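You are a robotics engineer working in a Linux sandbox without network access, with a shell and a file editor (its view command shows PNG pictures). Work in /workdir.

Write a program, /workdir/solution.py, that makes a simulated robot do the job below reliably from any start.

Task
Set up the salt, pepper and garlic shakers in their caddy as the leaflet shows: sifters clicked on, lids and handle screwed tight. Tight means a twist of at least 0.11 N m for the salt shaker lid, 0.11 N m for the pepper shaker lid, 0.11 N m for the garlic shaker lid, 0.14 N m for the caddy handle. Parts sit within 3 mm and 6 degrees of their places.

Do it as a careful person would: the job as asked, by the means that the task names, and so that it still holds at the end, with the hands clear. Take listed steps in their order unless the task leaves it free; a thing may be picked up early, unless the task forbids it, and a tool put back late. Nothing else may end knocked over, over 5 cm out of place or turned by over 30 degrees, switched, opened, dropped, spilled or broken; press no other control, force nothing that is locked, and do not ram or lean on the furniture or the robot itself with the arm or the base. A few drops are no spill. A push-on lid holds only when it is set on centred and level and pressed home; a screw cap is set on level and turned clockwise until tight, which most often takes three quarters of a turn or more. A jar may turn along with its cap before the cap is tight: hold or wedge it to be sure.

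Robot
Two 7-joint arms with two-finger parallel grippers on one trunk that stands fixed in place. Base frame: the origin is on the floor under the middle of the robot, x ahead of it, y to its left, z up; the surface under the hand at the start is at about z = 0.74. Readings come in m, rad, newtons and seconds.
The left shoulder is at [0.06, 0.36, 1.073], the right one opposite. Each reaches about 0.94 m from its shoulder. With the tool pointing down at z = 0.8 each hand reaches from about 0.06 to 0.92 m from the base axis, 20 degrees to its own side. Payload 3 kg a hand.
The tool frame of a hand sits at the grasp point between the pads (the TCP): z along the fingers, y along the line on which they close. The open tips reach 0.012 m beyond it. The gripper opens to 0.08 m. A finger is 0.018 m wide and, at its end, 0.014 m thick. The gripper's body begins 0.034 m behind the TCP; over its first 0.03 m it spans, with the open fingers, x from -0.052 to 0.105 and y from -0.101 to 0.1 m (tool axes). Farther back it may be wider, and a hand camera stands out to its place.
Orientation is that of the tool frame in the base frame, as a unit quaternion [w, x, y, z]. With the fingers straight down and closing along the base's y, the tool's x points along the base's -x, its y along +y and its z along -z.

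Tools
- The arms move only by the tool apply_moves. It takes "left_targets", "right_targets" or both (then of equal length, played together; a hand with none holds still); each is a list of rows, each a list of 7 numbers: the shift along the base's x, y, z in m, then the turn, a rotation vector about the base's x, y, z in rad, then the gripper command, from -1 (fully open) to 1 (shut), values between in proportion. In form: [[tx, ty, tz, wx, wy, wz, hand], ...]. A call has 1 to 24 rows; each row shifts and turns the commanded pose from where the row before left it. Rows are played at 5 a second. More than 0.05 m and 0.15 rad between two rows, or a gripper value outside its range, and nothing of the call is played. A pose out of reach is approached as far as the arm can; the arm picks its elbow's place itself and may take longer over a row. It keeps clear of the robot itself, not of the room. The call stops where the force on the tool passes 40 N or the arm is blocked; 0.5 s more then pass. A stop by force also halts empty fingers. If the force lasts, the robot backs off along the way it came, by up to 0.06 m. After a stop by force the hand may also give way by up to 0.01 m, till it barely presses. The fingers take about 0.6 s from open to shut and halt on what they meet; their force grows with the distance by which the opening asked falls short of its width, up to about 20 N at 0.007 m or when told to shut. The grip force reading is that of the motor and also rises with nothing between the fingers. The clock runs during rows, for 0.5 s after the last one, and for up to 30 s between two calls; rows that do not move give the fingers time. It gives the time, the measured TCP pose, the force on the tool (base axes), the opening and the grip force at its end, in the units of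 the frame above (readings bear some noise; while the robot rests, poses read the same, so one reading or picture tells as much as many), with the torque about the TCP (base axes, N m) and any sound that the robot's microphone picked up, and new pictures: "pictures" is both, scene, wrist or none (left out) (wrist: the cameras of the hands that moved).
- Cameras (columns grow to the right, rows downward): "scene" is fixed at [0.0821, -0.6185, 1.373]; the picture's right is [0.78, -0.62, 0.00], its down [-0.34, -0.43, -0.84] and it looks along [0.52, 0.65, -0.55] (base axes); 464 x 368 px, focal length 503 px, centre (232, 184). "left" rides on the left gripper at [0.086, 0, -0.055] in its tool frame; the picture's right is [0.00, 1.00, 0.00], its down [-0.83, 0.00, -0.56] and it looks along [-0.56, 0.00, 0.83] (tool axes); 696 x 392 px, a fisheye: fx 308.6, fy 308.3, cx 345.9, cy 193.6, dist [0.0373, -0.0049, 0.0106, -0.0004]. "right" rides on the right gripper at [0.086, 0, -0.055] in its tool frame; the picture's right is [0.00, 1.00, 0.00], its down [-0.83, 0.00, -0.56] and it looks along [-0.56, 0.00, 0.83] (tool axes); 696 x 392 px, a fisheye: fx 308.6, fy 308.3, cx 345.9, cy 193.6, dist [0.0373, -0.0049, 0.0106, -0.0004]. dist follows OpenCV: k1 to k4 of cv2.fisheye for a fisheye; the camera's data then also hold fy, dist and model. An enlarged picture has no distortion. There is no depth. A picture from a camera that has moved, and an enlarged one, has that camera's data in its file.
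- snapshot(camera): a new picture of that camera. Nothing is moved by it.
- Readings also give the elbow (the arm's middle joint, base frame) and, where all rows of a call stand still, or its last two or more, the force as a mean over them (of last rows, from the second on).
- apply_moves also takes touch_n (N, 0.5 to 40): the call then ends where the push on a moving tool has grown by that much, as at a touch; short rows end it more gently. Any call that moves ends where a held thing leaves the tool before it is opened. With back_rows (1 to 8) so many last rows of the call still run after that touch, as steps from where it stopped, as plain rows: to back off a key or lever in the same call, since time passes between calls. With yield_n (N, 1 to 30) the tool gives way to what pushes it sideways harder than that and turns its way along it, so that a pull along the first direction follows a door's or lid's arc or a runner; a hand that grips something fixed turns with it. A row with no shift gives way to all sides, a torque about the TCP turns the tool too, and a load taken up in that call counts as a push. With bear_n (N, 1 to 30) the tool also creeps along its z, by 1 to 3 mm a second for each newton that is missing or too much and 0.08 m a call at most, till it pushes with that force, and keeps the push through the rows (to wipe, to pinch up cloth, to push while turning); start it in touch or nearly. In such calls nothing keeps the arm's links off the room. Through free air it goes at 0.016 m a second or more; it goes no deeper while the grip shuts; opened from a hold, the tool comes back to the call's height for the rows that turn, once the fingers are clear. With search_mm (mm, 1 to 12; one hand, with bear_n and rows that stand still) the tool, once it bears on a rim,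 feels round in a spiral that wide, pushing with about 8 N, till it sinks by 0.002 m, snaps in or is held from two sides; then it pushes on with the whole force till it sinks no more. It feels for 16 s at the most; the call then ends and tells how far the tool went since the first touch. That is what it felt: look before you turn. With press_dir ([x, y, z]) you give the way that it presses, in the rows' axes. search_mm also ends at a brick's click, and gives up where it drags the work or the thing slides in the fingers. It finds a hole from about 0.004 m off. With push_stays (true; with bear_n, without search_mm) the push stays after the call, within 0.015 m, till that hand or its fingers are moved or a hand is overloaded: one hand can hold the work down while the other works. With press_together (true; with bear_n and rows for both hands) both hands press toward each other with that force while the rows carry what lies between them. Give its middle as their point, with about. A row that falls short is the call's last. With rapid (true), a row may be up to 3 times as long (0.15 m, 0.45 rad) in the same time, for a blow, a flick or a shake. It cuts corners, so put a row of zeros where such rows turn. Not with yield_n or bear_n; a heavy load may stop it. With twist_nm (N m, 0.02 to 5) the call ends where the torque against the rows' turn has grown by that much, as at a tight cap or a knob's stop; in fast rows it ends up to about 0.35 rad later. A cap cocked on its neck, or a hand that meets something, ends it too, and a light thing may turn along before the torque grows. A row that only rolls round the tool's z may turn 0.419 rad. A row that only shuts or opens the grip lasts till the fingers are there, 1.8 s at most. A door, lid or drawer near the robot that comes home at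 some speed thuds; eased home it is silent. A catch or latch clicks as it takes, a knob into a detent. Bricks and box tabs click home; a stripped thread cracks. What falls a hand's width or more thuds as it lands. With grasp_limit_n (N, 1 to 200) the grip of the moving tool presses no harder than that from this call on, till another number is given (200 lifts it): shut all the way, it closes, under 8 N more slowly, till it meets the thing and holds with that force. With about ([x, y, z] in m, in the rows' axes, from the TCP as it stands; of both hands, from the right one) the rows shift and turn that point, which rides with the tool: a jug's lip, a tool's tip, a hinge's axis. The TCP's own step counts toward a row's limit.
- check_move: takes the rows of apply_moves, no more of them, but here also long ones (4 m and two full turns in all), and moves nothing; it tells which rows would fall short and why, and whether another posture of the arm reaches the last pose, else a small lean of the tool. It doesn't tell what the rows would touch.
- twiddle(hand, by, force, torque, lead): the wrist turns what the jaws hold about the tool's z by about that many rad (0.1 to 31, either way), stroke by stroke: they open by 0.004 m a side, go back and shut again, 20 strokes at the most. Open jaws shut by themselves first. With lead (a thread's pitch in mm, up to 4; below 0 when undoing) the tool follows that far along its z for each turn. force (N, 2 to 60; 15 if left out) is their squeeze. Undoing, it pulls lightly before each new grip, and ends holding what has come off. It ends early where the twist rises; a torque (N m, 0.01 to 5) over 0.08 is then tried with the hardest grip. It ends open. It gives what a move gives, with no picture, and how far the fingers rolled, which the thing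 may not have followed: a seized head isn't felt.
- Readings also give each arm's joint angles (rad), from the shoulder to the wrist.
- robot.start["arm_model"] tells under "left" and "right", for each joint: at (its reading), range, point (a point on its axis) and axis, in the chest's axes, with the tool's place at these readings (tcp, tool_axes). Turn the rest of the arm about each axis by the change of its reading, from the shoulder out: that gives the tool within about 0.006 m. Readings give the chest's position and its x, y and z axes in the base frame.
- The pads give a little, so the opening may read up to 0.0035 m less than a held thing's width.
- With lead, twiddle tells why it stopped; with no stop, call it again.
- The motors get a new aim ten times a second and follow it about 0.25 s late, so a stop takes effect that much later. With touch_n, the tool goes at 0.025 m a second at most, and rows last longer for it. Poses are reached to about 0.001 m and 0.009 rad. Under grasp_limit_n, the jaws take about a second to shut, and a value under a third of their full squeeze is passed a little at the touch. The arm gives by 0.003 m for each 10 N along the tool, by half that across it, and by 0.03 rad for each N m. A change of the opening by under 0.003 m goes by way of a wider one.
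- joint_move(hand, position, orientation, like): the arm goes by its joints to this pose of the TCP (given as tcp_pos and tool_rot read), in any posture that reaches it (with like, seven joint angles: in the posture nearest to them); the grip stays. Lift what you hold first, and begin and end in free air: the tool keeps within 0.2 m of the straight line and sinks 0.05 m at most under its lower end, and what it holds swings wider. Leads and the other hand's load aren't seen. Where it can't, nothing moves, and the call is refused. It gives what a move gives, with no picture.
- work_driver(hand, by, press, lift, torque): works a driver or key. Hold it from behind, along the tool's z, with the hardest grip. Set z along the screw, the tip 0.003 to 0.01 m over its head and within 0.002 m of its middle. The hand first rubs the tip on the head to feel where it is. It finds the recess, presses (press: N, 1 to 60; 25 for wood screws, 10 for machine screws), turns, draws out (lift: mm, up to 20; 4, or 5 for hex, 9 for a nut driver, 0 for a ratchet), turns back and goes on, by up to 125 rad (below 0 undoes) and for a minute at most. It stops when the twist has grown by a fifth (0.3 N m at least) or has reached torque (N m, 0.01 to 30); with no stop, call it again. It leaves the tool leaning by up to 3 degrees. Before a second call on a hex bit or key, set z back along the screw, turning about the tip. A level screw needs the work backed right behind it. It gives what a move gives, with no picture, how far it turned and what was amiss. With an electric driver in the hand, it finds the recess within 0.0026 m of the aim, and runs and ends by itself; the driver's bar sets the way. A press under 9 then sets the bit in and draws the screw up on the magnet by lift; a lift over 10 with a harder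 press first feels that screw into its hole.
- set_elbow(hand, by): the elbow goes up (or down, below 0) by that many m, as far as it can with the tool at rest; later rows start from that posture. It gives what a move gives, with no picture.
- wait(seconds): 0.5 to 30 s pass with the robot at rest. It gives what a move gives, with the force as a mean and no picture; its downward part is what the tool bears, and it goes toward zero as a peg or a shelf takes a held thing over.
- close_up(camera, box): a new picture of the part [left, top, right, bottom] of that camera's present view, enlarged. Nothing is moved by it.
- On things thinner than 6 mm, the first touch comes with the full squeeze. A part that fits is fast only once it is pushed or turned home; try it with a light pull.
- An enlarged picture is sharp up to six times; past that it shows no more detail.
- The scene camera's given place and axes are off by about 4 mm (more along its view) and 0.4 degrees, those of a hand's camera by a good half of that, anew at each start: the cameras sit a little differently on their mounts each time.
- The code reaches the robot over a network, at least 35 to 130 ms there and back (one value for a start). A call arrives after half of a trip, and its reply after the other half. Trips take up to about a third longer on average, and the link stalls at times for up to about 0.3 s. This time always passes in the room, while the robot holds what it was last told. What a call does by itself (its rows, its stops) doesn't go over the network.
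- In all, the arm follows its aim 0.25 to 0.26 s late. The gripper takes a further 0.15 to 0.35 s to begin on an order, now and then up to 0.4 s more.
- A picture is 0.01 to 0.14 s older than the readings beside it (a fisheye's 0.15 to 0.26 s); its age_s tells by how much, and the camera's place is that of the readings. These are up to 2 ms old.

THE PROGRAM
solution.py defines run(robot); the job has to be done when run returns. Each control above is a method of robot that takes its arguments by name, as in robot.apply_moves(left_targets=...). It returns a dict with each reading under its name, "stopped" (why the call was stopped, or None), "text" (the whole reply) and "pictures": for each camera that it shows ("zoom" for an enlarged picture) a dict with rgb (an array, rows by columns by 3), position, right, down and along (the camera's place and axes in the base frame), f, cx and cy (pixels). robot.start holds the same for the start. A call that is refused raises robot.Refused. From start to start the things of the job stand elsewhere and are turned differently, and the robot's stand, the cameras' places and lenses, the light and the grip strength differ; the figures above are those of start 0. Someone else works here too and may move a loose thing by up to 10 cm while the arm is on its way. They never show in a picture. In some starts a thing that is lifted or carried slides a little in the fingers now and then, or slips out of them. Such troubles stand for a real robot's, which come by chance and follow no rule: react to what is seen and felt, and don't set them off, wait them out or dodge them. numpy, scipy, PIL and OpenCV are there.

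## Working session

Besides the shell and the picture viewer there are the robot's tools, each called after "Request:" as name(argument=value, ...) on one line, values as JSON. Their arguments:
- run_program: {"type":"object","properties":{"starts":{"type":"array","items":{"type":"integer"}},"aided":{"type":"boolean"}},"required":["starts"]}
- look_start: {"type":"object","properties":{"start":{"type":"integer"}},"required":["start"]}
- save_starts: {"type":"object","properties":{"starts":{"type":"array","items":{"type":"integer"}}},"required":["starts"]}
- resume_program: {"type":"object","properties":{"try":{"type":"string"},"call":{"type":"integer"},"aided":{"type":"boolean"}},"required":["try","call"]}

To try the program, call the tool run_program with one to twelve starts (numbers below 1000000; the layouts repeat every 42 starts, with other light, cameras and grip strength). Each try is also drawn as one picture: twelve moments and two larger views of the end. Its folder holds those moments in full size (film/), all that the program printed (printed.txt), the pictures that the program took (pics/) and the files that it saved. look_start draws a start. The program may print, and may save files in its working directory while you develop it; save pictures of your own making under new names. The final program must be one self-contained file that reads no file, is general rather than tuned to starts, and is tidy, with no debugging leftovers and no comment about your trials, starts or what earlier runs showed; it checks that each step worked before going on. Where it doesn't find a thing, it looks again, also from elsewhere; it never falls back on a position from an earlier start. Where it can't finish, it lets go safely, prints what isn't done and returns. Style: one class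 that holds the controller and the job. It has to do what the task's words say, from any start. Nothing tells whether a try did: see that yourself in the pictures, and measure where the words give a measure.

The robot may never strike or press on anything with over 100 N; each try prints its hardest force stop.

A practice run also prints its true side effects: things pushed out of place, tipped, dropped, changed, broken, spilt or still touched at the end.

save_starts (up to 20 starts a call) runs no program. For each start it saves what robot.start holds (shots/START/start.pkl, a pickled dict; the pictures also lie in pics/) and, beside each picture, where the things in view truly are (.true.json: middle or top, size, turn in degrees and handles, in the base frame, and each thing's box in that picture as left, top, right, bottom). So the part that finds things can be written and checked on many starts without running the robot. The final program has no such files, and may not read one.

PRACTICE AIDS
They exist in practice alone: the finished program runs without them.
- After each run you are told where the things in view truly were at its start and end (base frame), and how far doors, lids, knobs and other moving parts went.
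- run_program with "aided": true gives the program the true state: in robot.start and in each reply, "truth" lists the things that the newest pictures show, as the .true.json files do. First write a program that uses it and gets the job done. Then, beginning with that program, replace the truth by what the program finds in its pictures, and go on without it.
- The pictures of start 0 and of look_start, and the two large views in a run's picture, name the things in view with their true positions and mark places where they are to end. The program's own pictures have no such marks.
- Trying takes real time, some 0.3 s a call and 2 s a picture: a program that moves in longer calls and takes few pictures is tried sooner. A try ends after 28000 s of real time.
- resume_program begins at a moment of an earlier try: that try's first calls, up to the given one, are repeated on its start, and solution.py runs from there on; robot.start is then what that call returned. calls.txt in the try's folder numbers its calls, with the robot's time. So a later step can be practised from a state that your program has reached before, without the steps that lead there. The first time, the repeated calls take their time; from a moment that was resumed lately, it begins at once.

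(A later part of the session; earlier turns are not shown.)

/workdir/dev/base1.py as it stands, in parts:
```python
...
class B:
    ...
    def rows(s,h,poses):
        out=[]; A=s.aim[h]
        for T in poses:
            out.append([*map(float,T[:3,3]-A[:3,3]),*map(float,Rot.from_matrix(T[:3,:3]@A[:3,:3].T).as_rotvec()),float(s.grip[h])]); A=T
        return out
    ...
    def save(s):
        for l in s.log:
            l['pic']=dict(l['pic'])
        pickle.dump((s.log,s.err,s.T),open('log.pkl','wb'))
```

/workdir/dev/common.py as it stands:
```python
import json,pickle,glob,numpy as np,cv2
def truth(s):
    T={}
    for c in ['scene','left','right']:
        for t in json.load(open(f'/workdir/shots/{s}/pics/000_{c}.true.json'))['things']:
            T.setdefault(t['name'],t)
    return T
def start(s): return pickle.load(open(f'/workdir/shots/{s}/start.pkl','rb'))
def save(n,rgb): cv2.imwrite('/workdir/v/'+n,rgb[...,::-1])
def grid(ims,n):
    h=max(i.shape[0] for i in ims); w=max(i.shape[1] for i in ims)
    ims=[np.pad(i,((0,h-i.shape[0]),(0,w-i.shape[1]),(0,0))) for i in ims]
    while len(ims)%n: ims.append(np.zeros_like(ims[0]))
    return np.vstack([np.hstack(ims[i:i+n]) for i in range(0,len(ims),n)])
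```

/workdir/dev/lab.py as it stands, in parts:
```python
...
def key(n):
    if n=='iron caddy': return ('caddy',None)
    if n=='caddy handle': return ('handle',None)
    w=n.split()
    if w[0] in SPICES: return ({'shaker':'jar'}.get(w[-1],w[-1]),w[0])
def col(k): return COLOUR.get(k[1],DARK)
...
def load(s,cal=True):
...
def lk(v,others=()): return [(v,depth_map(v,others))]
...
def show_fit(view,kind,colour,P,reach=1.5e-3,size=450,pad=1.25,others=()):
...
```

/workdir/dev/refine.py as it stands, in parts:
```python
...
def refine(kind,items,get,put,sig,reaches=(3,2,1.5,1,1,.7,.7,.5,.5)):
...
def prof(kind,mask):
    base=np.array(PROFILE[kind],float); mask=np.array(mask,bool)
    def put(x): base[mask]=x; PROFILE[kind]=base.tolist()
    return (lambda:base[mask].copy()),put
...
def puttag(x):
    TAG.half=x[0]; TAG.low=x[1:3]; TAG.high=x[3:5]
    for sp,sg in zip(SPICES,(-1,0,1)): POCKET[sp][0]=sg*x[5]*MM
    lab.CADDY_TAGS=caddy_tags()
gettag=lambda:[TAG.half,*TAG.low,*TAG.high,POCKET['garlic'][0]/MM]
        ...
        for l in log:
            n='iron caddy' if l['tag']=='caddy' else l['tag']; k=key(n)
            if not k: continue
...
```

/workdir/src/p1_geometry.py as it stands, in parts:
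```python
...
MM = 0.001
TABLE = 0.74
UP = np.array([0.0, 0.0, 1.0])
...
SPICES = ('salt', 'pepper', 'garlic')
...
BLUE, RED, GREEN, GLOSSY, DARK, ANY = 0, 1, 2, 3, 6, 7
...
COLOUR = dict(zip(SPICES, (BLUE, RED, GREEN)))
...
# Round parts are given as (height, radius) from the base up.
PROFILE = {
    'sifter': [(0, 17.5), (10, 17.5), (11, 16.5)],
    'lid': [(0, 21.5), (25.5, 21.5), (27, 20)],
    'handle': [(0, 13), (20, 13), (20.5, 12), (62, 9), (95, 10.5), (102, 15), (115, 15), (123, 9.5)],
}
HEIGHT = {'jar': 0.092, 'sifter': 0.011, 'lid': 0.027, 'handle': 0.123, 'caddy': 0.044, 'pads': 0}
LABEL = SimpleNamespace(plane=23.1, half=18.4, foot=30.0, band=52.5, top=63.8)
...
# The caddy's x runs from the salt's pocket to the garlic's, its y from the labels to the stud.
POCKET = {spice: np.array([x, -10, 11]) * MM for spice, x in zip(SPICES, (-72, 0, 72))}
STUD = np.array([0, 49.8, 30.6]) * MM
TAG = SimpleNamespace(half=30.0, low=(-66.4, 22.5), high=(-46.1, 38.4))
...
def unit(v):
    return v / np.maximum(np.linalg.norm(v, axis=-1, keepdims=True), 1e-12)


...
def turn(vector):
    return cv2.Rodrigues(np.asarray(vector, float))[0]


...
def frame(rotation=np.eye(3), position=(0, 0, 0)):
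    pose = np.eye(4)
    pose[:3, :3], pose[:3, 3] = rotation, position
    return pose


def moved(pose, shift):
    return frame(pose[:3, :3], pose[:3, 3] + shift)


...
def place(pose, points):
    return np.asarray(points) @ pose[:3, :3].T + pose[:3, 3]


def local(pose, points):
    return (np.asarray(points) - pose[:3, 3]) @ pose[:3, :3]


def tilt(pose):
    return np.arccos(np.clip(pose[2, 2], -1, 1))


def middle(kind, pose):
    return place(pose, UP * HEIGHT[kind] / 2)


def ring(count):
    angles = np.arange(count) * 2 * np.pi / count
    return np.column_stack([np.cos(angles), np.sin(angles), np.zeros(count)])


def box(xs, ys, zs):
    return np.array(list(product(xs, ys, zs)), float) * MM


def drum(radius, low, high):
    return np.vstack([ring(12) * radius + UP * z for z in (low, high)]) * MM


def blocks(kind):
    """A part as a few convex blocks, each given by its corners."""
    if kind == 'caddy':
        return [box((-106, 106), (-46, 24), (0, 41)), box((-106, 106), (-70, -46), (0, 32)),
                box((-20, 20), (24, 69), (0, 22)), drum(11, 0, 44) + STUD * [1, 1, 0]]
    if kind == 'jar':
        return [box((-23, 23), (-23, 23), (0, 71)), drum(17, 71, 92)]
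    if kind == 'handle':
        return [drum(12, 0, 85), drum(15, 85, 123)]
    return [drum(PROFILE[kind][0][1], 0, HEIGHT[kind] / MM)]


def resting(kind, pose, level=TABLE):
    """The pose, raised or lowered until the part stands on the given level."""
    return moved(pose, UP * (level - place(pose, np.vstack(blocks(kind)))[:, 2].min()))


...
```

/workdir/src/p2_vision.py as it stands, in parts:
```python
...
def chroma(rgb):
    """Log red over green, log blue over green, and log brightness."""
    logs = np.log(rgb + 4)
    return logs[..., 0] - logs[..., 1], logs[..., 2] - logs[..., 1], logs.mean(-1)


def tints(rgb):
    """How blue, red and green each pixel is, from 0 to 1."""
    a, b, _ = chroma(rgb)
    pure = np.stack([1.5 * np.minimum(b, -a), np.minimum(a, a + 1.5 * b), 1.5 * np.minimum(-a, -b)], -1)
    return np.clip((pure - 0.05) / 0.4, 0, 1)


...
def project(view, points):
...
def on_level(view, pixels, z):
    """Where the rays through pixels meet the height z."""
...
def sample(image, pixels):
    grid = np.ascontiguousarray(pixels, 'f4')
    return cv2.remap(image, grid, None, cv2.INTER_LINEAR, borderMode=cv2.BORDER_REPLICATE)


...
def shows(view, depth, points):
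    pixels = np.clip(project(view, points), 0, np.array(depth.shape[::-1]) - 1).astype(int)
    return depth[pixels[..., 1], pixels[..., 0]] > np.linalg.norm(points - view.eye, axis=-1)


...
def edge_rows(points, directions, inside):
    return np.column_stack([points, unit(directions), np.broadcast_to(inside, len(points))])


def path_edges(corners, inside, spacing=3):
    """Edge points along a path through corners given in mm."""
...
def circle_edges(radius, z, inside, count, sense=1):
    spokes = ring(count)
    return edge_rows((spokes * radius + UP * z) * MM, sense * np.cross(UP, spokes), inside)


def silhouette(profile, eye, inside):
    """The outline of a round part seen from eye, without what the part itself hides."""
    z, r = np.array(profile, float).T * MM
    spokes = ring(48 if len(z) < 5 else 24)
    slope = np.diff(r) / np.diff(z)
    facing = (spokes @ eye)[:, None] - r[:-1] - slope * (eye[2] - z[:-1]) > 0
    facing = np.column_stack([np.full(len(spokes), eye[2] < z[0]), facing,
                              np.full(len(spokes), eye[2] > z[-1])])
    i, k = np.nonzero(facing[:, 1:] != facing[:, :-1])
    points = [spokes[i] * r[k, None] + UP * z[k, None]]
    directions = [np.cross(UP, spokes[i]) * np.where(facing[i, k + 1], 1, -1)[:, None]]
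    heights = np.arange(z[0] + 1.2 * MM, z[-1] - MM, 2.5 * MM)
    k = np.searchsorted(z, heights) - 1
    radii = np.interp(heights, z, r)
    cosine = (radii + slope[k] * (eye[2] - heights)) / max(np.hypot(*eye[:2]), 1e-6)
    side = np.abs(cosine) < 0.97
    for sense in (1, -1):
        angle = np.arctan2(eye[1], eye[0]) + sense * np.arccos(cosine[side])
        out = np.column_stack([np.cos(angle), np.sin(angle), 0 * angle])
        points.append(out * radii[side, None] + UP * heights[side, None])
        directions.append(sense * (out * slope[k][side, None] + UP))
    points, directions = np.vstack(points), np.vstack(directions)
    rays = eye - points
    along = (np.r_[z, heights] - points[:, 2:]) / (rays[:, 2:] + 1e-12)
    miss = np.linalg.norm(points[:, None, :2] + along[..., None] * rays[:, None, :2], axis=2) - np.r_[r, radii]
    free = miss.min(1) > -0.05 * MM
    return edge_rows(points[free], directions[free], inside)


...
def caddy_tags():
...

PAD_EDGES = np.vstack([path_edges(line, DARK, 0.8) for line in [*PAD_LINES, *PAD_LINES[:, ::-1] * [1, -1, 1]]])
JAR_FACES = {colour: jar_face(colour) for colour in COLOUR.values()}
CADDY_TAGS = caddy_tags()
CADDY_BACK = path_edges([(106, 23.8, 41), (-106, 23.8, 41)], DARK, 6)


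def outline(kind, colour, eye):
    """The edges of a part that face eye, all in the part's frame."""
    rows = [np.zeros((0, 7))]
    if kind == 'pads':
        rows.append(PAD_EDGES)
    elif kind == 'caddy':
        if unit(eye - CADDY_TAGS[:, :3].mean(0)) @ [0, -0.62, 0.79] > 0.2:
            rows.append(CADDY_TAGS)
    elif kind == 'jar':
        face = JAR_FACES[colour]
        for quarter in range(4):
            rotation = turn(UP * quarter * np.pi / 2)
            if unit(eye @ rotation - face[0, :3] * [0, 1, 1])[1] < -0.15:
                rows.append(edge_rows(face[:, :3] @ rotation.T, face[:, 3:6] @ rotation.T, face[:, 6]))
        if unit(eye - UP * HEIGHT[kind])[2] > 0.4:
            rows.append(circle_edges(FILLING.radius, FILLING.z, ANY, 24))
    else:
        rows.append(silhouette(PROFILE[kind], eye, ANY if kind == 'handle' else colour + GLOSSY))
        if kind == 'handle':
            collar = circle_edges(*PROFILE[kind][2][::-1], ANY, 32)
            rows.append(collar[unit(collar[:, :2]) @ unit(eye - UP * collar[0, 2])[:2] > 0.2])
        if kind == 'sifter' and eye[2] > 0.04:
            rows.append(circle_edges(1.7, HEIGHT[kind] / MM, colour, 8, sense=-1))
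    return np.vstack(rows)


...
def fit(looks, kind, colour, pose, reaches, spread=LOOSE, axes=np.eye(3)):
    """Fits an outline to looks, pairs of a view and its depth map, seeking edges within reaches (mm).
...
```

View /workdir/v/a.png

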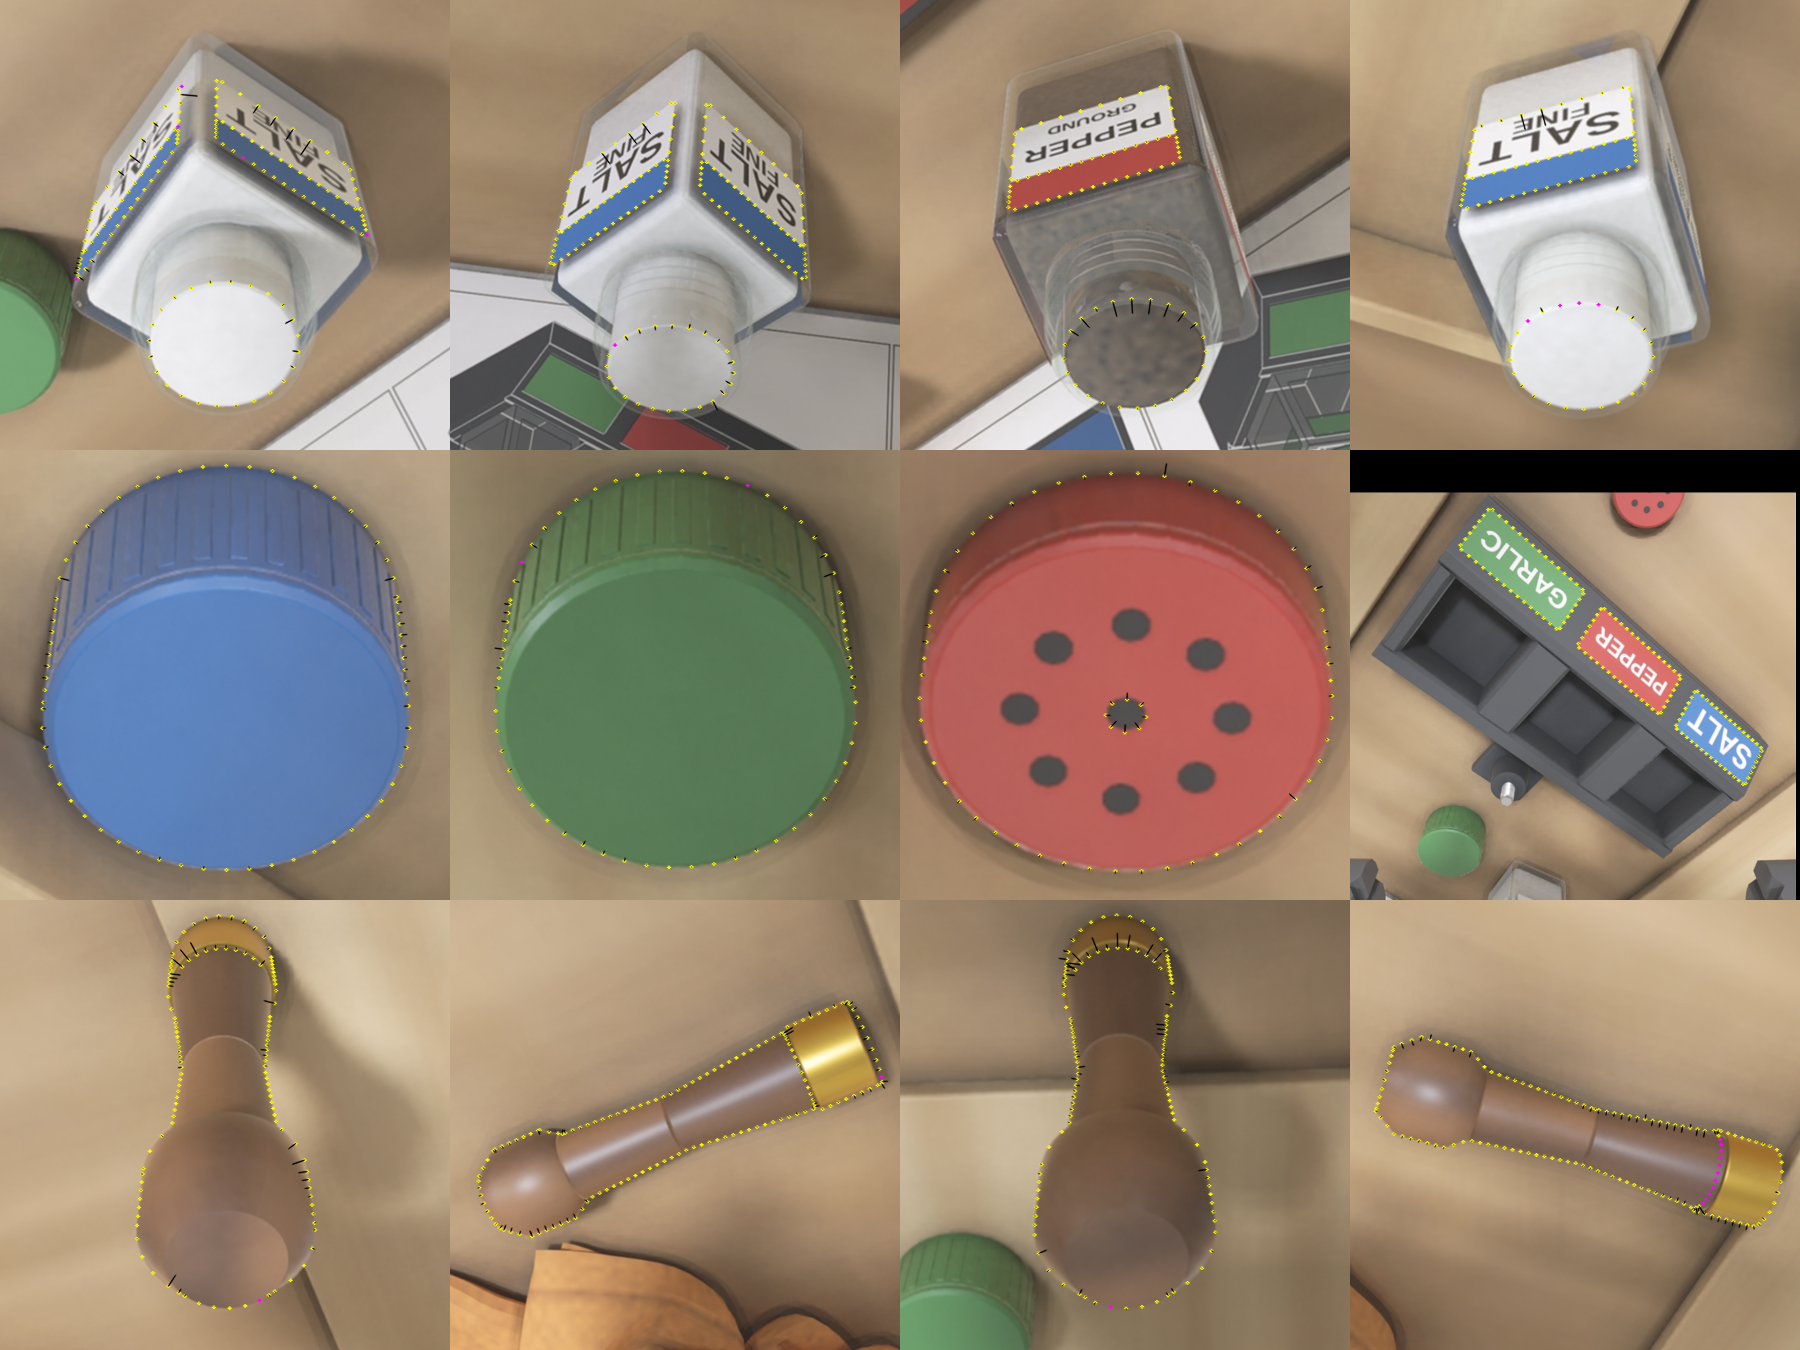

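```bash
cd /workdir/src; python3 - <<'E'
import re
s=open('p1_geometry.py').read()
a=s.index('PROFILE = {'); b=s.index('HEIGHT =')
s=s[:a]+'''PROFILE = {
    'sifter': [(0, 17.3), (9.8, 17.45), (11, 16.3)],
    'lid': [(0, 21.65), (24.3, 21.55), (27, 18.8)],
    'handle': [(0, 13.25), (18, 13.25), (18.3, 12.45), (60, 8.75), (95, 10.8), (101, 14.8), (116, 14.8), (123, 10)],
}
'''+s[b:]
s=re.sub('LABEL = .*','LABEL = SimpleNamespace(plane=23.3, half=18.0, foot=32.3, band=54.4, top=65.35)',s)
s=re.sub('FILLING = .*','FILLING = SimpleNamespace(radius=13.35, z=89.6)',s)
s=re.sub('TAG = .*','TAG = SimpleNamespace(half=30.0, low=(-65.6, 21.2), high=(-45.2, 37.1))\nRIM = SimpleNamespace(z=40.0, back=24.5, end=106.0, pocket=25.7, y=-9.5, stud=50.3, top=43.5, r=3.1)',s)
open('p1_geometry.py','w').write(s)
s=open('p2_vision.py').read()
s=s.replace('''CADDY_BACK = path_edges([(106, 23.8, 41), (-106, 23.8, 41)], DARK, 6)
''','')
s=s.replace('''            rows.append(CADDY_TAGS)
''','''            rows.append(CADDY_TAGS)
        x, y, z = RIM.end, RIM.back, RIM.z
        rows.append(path_edges([(x, -38, z), (x, y, z), (-x, y, z), (-x, -38, z)], ANY, 6))
        for spice in SPICES:
            c = np.array([POCKET[spice][0] / MM, RIM.y, z])
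            rows.append(path_edges(c + RIM.pocket * np.array([(1, 1, 0), (-1, 1, 0), (-1, -1, 0), (1, -1, 0), (1, 1, 0)]), ANY, 6))
        e = circle_edges(RIM.r, RIM.top, ANY, 16)
        e[:, 1] += RIM.stud * MM
        rows.append(e)
''')
open('p2_vision.py','w').write(s)
E
cd ../dev; cat > t13.py <<'E'
from refine import *
I={k:[] for k in ('caddy','handle')}; E=np.eye(3)
for s in S:
    log,T,M=load(s)
    for l in log:
        n='iron caddy' if l['tag']=='caddy' else l['tag']; k=key(n)
        if not k or k[0] not in I: continue
        t=T[n]; look=lk(l['view']); c=np.array(t['centre'])
        if t['tilt']<1:
            P0=frame(turn(UP*np.radians(t['yaw'])),[*c[:2],TABLE if c[2]-HEIGHT[k[0]]/2<0.745 else TABLE+0.009])
            I[k[0]].append((look,col(k),P0,(.001,.001,.0003,.002,.002,.01),E))
        else:
            best=max((fit(look,'handle',DARK,frame(R,c-R[:,2]*.0615),(6,4,3,2,1,1),(.003,.003,.001,.1,.1,.1)) for R in (turn(UP*a)@turn([0,1.55,0]) for a in np.arange(0,6.28,.15))),key=lambda r:r[2])
            P0=best[0]; P0=moved(P0,c-middle('handle',P0)); print(s,best[1],np.degrees(tilt(P0)))
            for _ in range(3): I['handle'].append((look,DARK,P0,(.001,.001,.0005,.02,.02,.02),E))
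def put(x): puttag(x[:6]); RIM.__dict__.update(zip(vars(RIM),x[6:]))
print(vars(RIM).keys())
P=refine('caddy',I['caddy'],lambda:gettag()+list(vars(RIM).values()),put,[1]*14)
Q=refine('handle',I['handle'],*prof('handle',[[0,1],[1,1],[1,1]]+[[1,1]]*4+[[0,1]]),[1,.2,1,.2,1,2,1,2,1,2,1,2,1,1],(1.5,1,1,.7,.7,.5))
save('a.png',grid([show_fit(I['caddy'][i][0][0][0],'caddy',DARK,P[i],1.5e-3,size=900,pad=.9) for i in (1,12,35,50)],2))
E
python3 t13.py
```

```text
10 0.9492753623188406 87.81887677826334
10 0.9030872674297086 87.95952753724796
25 0.9208288748487293 88.10198202718485
25 0.9454059964461293 86.87088736608067
41 0.986013986013986 88.44867990864171
41 0.9184743359792146 87.46923585148922
dict_keys(['z', 'back', 'end', 'pocket', 'y', 'stud', 'top', 'r'])
caddy 96 x [29.95, -65.59, 21.15, -45.18, 37.06, 71.97, 39.53, 24.76, 105.76, 26.45, -9.07, 50.88, 43.7, 2.99] sd [0.02 0.11 0.16 0.1  0.15 0.05 0.15 0.1  0.07 0.02 0.1  0.11 0.15 0.01] mad mm 0.069 drift [-0.12 -0.19 -0.    0.25 -0.53 -1.89] [0.48 0.57 0.28 1.54 1.2  4.9 ]
handle 36 x [13.22, 18.12, 13.42, 17.68, 12.44, 59.17, 8.77, 94.96, 10.91, 101.07, 14.85, 116.12, 14.83, 9.9] sd [0.02 0.16 0.03 0.04 0.02 0.2  0.01 0.13 0.03 0.1  0.02 0.06 0.02 0.04] mad mm 0.112 drift [-0.28 -0.01 -0.06  4.38 -1.11  1.3 ] [0.44 0.31 0.51 6.52 4.2  4.1 ]
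```

View /workdir/v/a.png

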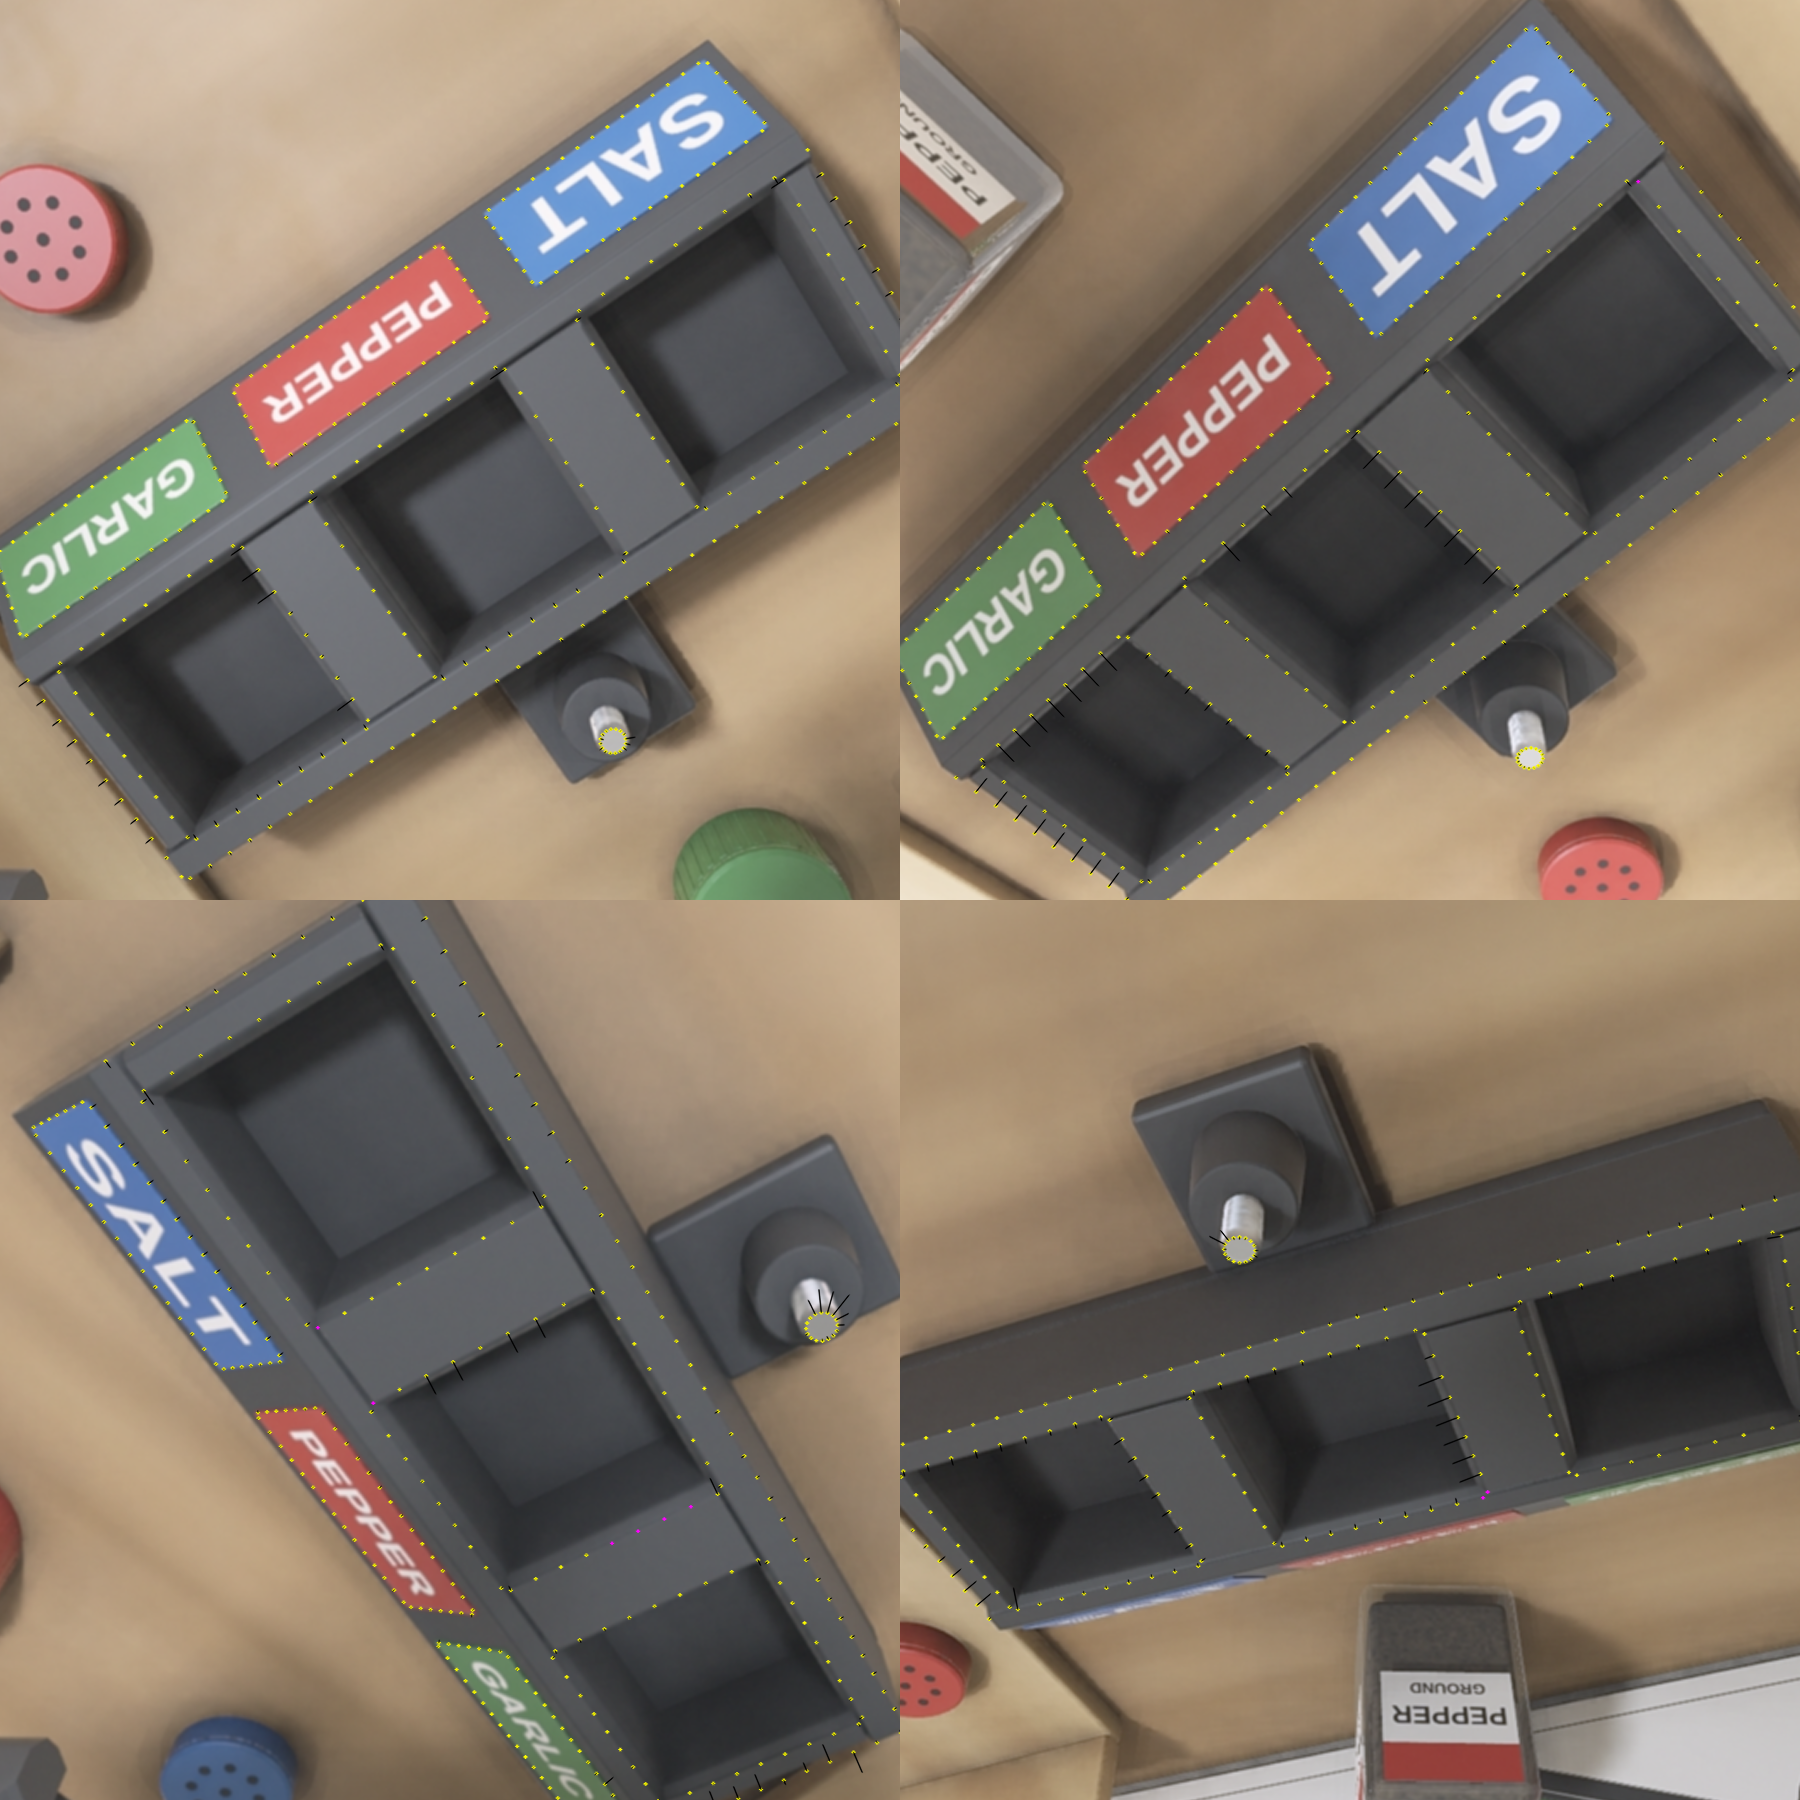

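```bash
cd /workdir/src; python3 - <<'E'
import re
s=open('p1_geometry.py').read()
s=s.replace("[(0, 13.25), (18, 13.25), (18.3, 12.45), (60, 8.75), (95, 10.8), (101, 14.8), (116, 14.8), (123, 10)]","[(0, 13.25), (17.7, 13.35), (18, 12.45), (59.3, 8.75), (95, 10.9), (101, 14.85), (116, 14.85),\n               (123, 9.9)]")
s=s.replace("[x, -10, 11]","[x, -9, 11]").replace("[0, 49.8, 30.6]","[0, 50.9, 30.5]")
s=re.sub('RIM = .*','RIM = SimpleNamespace(z=39.55, back=24.75, end=105.3, pocket=26.45)\nSTUD_PROFILE = [(0, 3), (13.2, 3)]',s)
s=s.replace("return [box((-106, 106), (-46, 24), (0, 41)), box((-106, 106), (-70, -46), (0, 32)),\n                box((-20, 20), (24, 69), (0, 22)), drum(11, 0, 44) + STUD * [1, 1, 0]]","return [box((-106, 106), (-55, 25), (0, 40)), box((-106, 106), (-69, -55), (0, 30)),\n                box((-19, 19), (25, 69), (0, 11)), drum(11, 0, 44) + STUD * [1, 1, 0]]")
open('p1_geometry.py','w').write(s)
s=open('p2_vision.py').read()
a=s.index('        x, y, z = RIM.end'); b=s.index("    elif kind == 'jar':")
s=s[:a]+'''        stud = silhouette(STUD_PROFILE, eye - STUD, DARK)
        rows += [CADDY_RIM, edge_rows(stud[:, :3] + STUD, -stud[:, 3:6], DARK)]
'''+s[b:]
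s=s.replace('''PAD_EDGES = np''','''def caddy_rim():
    x, y, z = RIM.end, RIM.back, RIM.z
    square = RIM.pocket * np.array([(1, 1, 0), (-1, 1, 0), (-1, -1, 0), (1, -1, 0), (1, 1, 0)])
    paths = [[(x, -34, z), (x, y, z), (-x, y, z), (-x, -34, z)]]
    paths += [square + [*pocket[:2] / MM, z] for pocket in POCKET.values()]
    return np.vstack([path_edges(path, ANY, 6) for path in paths])


PAD_EDGES = np''')
s=s.replace("CADDY_TAGS = caddy_tags()\n","CADDY_TAGS = caddy_tags()\nCADDY_RIM = caddy_rim()\n")
s=s.replace("spokes = ring(48 if len(z) < 5 else 24)","spokes = ring(int(10 + 1.8 * r.max() / MM))")
open('p2_vision.py','w').write(s)
E
cat > p3_survey.py <<'E'

# ---------------------------------------------------------------- the table from above

CELL = 0.0025
CORNER = np.array([0.15, -0.7])
GRID = CORNER + CELL * np.stack(np.meshgrid(np.arange(400), np.arange(560), indexing='ij'), -1)


def cells(points):
    return np.clip(np.round((points[..., :2] - CORNER) / CELL).astype(int), 0, np.array(GRID.shape[:2]) - 1)


def from_above(looks, images, z, stride=1):
    """Each look's image laid onto the plane at height z, and how far each cell of it can be trusted."""
    grid = GRID[::stride, ::stride]
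    points = np.dstack([grid, np.full(grid.shape[:2], z)])
    layers, weights = [], []
    for (view, depth), image in zip(looks, images):
        layers.append(sample(image, project(view, points)))
        weights.append(shows(view, depth, points) * unit(view.eye - points)[..., 2] ** 3)
    return np.array(layers), np.array(weights, 'f4')


def blend(layers, weights):
    return (layers * weights).sum(0) / (weights.sum(0) + 0.02)


def along_lines(image, lines, angle, cell=CELL):
    """For each cell, the image's mean over line segments (mm) turned by angle and moved there."""
    points = np.vstack([np.linspace(a, b, int(np.linalg.norm(np.subtract(a, b))) + 1) for a, b in lines])
    steps = np.round(points @ turn(UP * angle)[:2, :2].T * MM / cell).astype(int)
    half = np.abs(steps).max(0)
    kernel = np.zeros(2 * half + 1, 'f4')
    np.add.at(kernel, tuple((steps + half).T), 1 / len(steps))
    return cv2.filter2D(image.astype('f4'), -1, kernel, borderType=cv2.BORDER_CONSTANT)


def strongest(scores, angles, level=TABLE):
    """The best of a stack of score maps, one for each angle, and the pose that it stands for."""
    k, i, j = np.unravel_index(np.argmax(scores), np.shape(scores))
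    return scores[k][i, j], frame(turn(UP * angles[k]), [*GRID[i, j], level])


def find_leaflet(looks):
    """The leaflet's blocks, from the line on which its white sheet meets the table."""
    white = []
    for view, _ in looks:
        a, b, light = chroma(view.rgb)
        white.append(((np.hypot(a, b) < 0.15) & (light > np.median(light) - 0.5)).astype('f4'))
    paper = blend(*from_above(looks, white, TABLE))
    angles = np.radians(np.arange(-30, 31, 1.5))
    sheet = [((x, -205), (x, 205)) for x in (4, 10)]
    around = [((x, -205), (x, 205)) for x in (-4, -10)] + [((4, y), (12, y)) for y in range(-260, 261) if abs(y) > 230]
    score, pose = strongest([along_lines(paper, sheet, a) - along_lines(paper, around, a) for a in angles], angles)
    if score < 0.3:
        return []
    return [place(pose, box((x - 5, x + 10), (-218, 218), (0, (x + 10) * 1.4 + 5))) for x in range(0, 200, 10)]


def find_boards(looks):
    """The blocks of the two boards and of the rails at their far ends."""
    layers, weights = from_above(looks, [chroma(view.rgb)[2] for view, _ in looks], TABLE + 0.009)
    slopes = np.array([np.gradient(layer) for layer in layers])
    angles = np.radians(np.arange(-24, 25, 1.5))
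    sharp = []
    for angle in angles:
        turned_slopes = np.einsum('ab,vahw->bvhw', turn(UP * angle)[:2, :2].astype('f4'), slopes)
        ridge = np.abs(turned_slopes) - np.abs(turned_slopes[::-1])
        sharp.append([blend(np.clip(part / 0.05, 0, 1), weights) for part in ridge])
    found, free = [], np.ones(GRID.shape[:2])
    for half in (100, 65):
        scores = [(along_lines(across, [((x, -half), (x, half)) for x in (-135, 135)], angle) * half / 135
                   + along_lines(along, [((-135, y), (135, y)) for y in (-half, half)], angle)) / (1 + half / 135) * free
                  for angle, (across, along) in zip(angles, sharp)]
        score, pose = strongest(scores, angles)
        print(half, score)
        if score > 0.3:
            found += [place(pose, box((-137, 137), (-half - 2, half + 2), (0, 9))),
                      place(pose, box((120, 139), (-half - 2, half + 2), (0, 39)))]
            free = np.linalg.norm(GRID - pose[:2, 3], axis=2) > 0.2
    return found


def cloth_heights(looks):
    """How high the towel and the shirt may reach over each cell, carved from their silhouettes."""
    masks = []
    for view, _ in looks:
        a, b, _ = chroma(view.rgb)
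        cloth = ((a < -0.15) & (np.abs(b) < 0.16)) | ((a > 0.31) & (b < -0.42))
        cloth = cv2.morphologyEx(cv2.medianBlur(cloth.astype('u1'), 3), cv2.MORPH_CLOSE, np.ones((7, 7)))
        masks.append(cloth.astype('f4'))
    heights, solid = 0, True
    for z in np.arange(0.005, 0.11, 0.01):
        solid = solid & (blend(*from_above(looks, masks, TABLE + z, 2)) > (0.5 if z < 0.01 else 0.8))
        if z < 0.01:
            _, labels, stats, _ = cv2.connectedComponentsWithStats(solid.astype('u1'))
            solid &= stats[labels, cv2.CC_STAT_AREA] * (2 * CELL) ** 2 > 0.002
        heights = heights + 0.01 * solid
    return TABLE + np.kron(heights, np.ones((2, 2)))


# ---------------------------------------------------------------- finding parts

def patches(view, depth, colour):
    """The middles and the long axes' ends of the patches of a colour, in pixels."""
    mask = (tints(view.rgb)[..., colour] > 0.3) & np.isinf(depth)
    contours, _ = cv2.findContours(mask.astype('u1'), cv2.RETR_EXTERNAL, cv2.CHAIN_APPROX_NONE)
    return [cv2.convexHull(contour)[:, 0].astype(float) for contour in contours if cv2.contourArea(contour) > 20]


def footprint(view, hull, z):
    """The middle, long direction, length and width of a patch that lies at height z."""
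    centre, size, degrees = cv2.minAreaRect((on_level(view, hull, z)[:, :2] / MM).astype('f4'))
    angle = np.radians(degrees + 90 * (size[1] > size[0]))
    return np.array([*centre, z / MM]) * MM, angle, max(size) * MM, min(size) * MM


def through(pose, point, target):
    """The pose, shifted so that its own point comes to lie at target."""
    return moved(pose, target - place(pose, point))


def colour_seeds(view, depth, kind, colour):
    """Rough poses of a part, one or more for each patch of its colour."""
    seeds = []
    if kind == 'caddy':
        for spice in SPICES:
            tag = np.array([POCKET[spice][0] / MM, *np.add(TAG.low, TAG.high) / 2]) * MM
            for hull in patches(view, depth, COLOUR[spice]):
                centre, angle, length, _ = footprint(view, hull, TABLE + tag[2])
                if 0.045 < length < 0.08:
                    seeds += [through(frame(turn(UP * (angle + flip))), tag, centre) for flip in (0, np.pi)]
        return seeds
    for hull in patches(view, depth, colour):
        if kind == 'jar':
            band = np.array([0, -LABEL.plane, (LABEL.band + LABEL.top) / 2]) * MM
            for pitch in np.radians([0, -25, 20, -90, 90, 180]):
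                lying = resting(kind, frame(turn([pitch, 0, 0])), TABLE + 0.003)
                centre, angle, length, width = footprint(view, hull, place(lying, band)[2])
                for flip in (0, np.pi):
                    pose = through(frame(turn(UP * (angle + flip))) @ lying, band, centre)
                    if 0.022 < length < 0.06 and width < 0.03 and local(pose, view.eye)[1] < -0.03:
                        seeds.append(pose)
        else:
            centre, _, length, width = footprint(view, hull, TABLE + 0.004 + HEIGHT[kind] * 0.6)
            if 0.025 < length < 0.085 and width > 0.014:
                seeds.append(through(np.eye(4), UP * HEIGHT[kind] * 0.6, centre))
    return seeds


def brownness(view):
    """How much each pixel looks like the handle's dark wood beside the table's."""
    a, b, light = chroma(view.rgb)
    size = 2 * int(view.focal[0] / 10) + 1
    around = cv2.medianBlur(np.clip(light * 45, 0, 255).astype('u1'), size) / 45
    warm = np.clip((a - 0.12) / 0.08, 0, 1) * np.clip((0.7 - a) / 0.1, 0, 1) * np.clip((-b - 0.08) / 0.08, 0, 1)
    return (warm * np.clip((around - light) / 0.6 + (a + b + 0.06) / 0.25, 0, 1)).astype('f4')


def handle_seeds(looks, count=4):
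    """Rough poses of the handle: brown columns and brown bars on the table."""
    images = [brownness(view) for view, _ in looks]
    levels = [blend(*from_above(looks, images, TABLE + z, 2)) for z in np.arange(0.018, 0.12, 0.02)]
    angles = np.arange(12) * np.pi / 12
    ridge = lambda image: image - cv2.blur(image, (11, 11))
    scores = [np.mean([ridge(level) for level in levels], 0)]
    scores += [along_lines(ridge(levels[0]), [((-50, 0), (50, 0))], angle, 2 * CELL) for angle in angles]
    seeds = []
    for stack in (np.array(scores[:1]), np.array(scores[1:])):
        for _ in range(count):
            k, i, j = np.unravel_index(stack.argmax(), stack.shape)
            spot = np.array([*GRID[2 * i, 2 * j], TABLE + 0.002])
            stack[:, max(i - 5, 0):i + 6, max(j - 5, 0):j + 6] = -1
            if len(stack) == 1:
                seeds.append(frame(position=spot))
                continue
            for flip, shift in product((0, np.pi), (0.048, 0.06, 0.072)):
                pose = frame(turn(UP * (angles[k] + flip)) @ turn([0, np.pi / 2, 0]))
                seeds.append(through(pose, UP * shift, spot + UP * 0.013))
    return seeds

E
cd ../dev; cat > t14.py <<'E'
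from lab import *
ims=[]
for s in S:
    log,T,M=load(s); L=[lk(l['view'])[0] for l in log if l['tag']=='survey']; t=time.time()
    lay,w=from_above(L,[v.rgb for v,_ in L],TABLE+.005); im=np.clip((lay*w[...,None]**2).sum(0)/((w**2).sum(0)[...,None]+1e-4)*1.4,0,255).astype('u1')
    lf=find_leaflet(L); t1=time.time(); B=find_boards(L); t2=time.time(); H=cloth_heights(L); t3=time.time(); hs=handle_seeds(L,2); t4=time.time()
    for b in lf[:1]+B: cv2.polylines(im,[cv2.convexHull(cells(b)[:,::-1].astype('i4'))],True,(255,255,0))
    for z,c in((.001,(255,255,255)),(.03,(255,0,255)),(.07,(255,0,0))): cv2.drawContours(im,cv2.findContours((H>TABLE+z).astype('u1'),cv2.RETR_LIST,1)[0],-1,c)
    for p in hs: cv2.circle(im,tuple(cells(middle('handle',p))[::-1].tolist()),4,(0,255,255))
    e=[np.linalg.norm(middle('handle',p)-T['caddy handle']['centre']) for p in hs]
    print(s,np.argmin(e),'%.4f'%min(e),np.diff([t,t1,t2,t3,t4]).round(1),[ (n,t['centre'],t.get('size'),t.get('yaw'),t.get('tilt')) for n,t in T.items() if 'leaf' in n])
    ims.append(im[40:380,30:530][::-1,::-1])
save('a.png',grid(ims,4))
E
python3 t14.py
```

```text
100 0.7387148141860962
65 0.7894267
0 0 0.0111 [1.4 1.8 0.6 0.4] [('seasoning leaflet', [0.934, -0.067, 0.873], [0.42, 0.193, 0.265], -94.0, 0)]
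100 0.789147675037384
65 0.7708935
2 0 0.0089 [1.  1.6 0.6 0.4] [('seasoning leaflet', [0.94, -0.025, 0.873], [0.42, 0.193, 0.265], -90.0, 0)]
100 0.73259037733078
65 0.70760316
10 7 0.0040 [1.1 1.7 0.6 0.4] [('seasoning leaflet', [0.94, 0.025, 0.873], [0.42, 0.193, 0.265], -90.0, 0)]
100 0.7248221635818481
65 0.7283293
11 0 0.0089 [1.  1.6 0.5 0.4] [('seasoning leaflet', [0.99, 0.075, 0.873], [0.42, 0.193, 0.265], -90.0, 0)]
100 0.7652888894081116
65 0.6855935
16 0 0.0077 [1.1 1.6 0.6 0.4] [('seasoning leaflet', [1.04, 0.025, 0.873], [0.42, 0.193, 0.265], -90.0, 0)]
100 0.7884119749069214
65 0.80473226
19 0 0.0069 [1.1 1.7 0.6 0.4] [('seasoning leaflet', [0.94, 0.087, 0.873], [0.42, 0.193, 0.265], -89.0, 0)]
100 0.7724419832229614
65 0.80815077
23 1 0.5042 [1.1 1.7 0.6 0.4] [('seasoning leaflet', [0.94, 0.125, 0.873], [0.42, 0.193, 0.265], -90.0, 0)]
100 0.7886529564857483
65 0.716861
25 7 0.0051 [1.1 1.5 0.5 0.4] [('seasoning leaflet', [0.941, 0.033, 0.873], [0.42, 0.193, 0.265], -90.0, 0)]
100 0.7489526271820068
65 0.78015256
30 0 0.0082 [1.  1.5 0.5 0.3] [('seasoning leaflet', [0.94, 0.125, 0.873], [0.42, 0.193, 0.265], -90.0, 0)]
100 0.6846792697906494
65 0.7430892
34 0 0.0078 [1.1 1.5 0.5 0.4] [('seasoning leaflet', [0.99, 0.04, 0.873], [0.42, 0.193, 0.265], -90.0, 0)]
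100 0.676777720451355
65 0.7503828
35 0 0.0084 [1.  1.5 0.5 0.4] [('seasoning leaflet', [1.022, 0.005, 0.873], [0.42, 0.193, 0.265], -90.0, 0)]
100 0.7809776067733765
65 0.72185004
41 7 0.0081 [1.  1.5 0.5 0.4] [('seasoning leaflet', [0.991, -0.068, 0.873], [0.42, 0.193, 0.265], -92.0, 0)]
```

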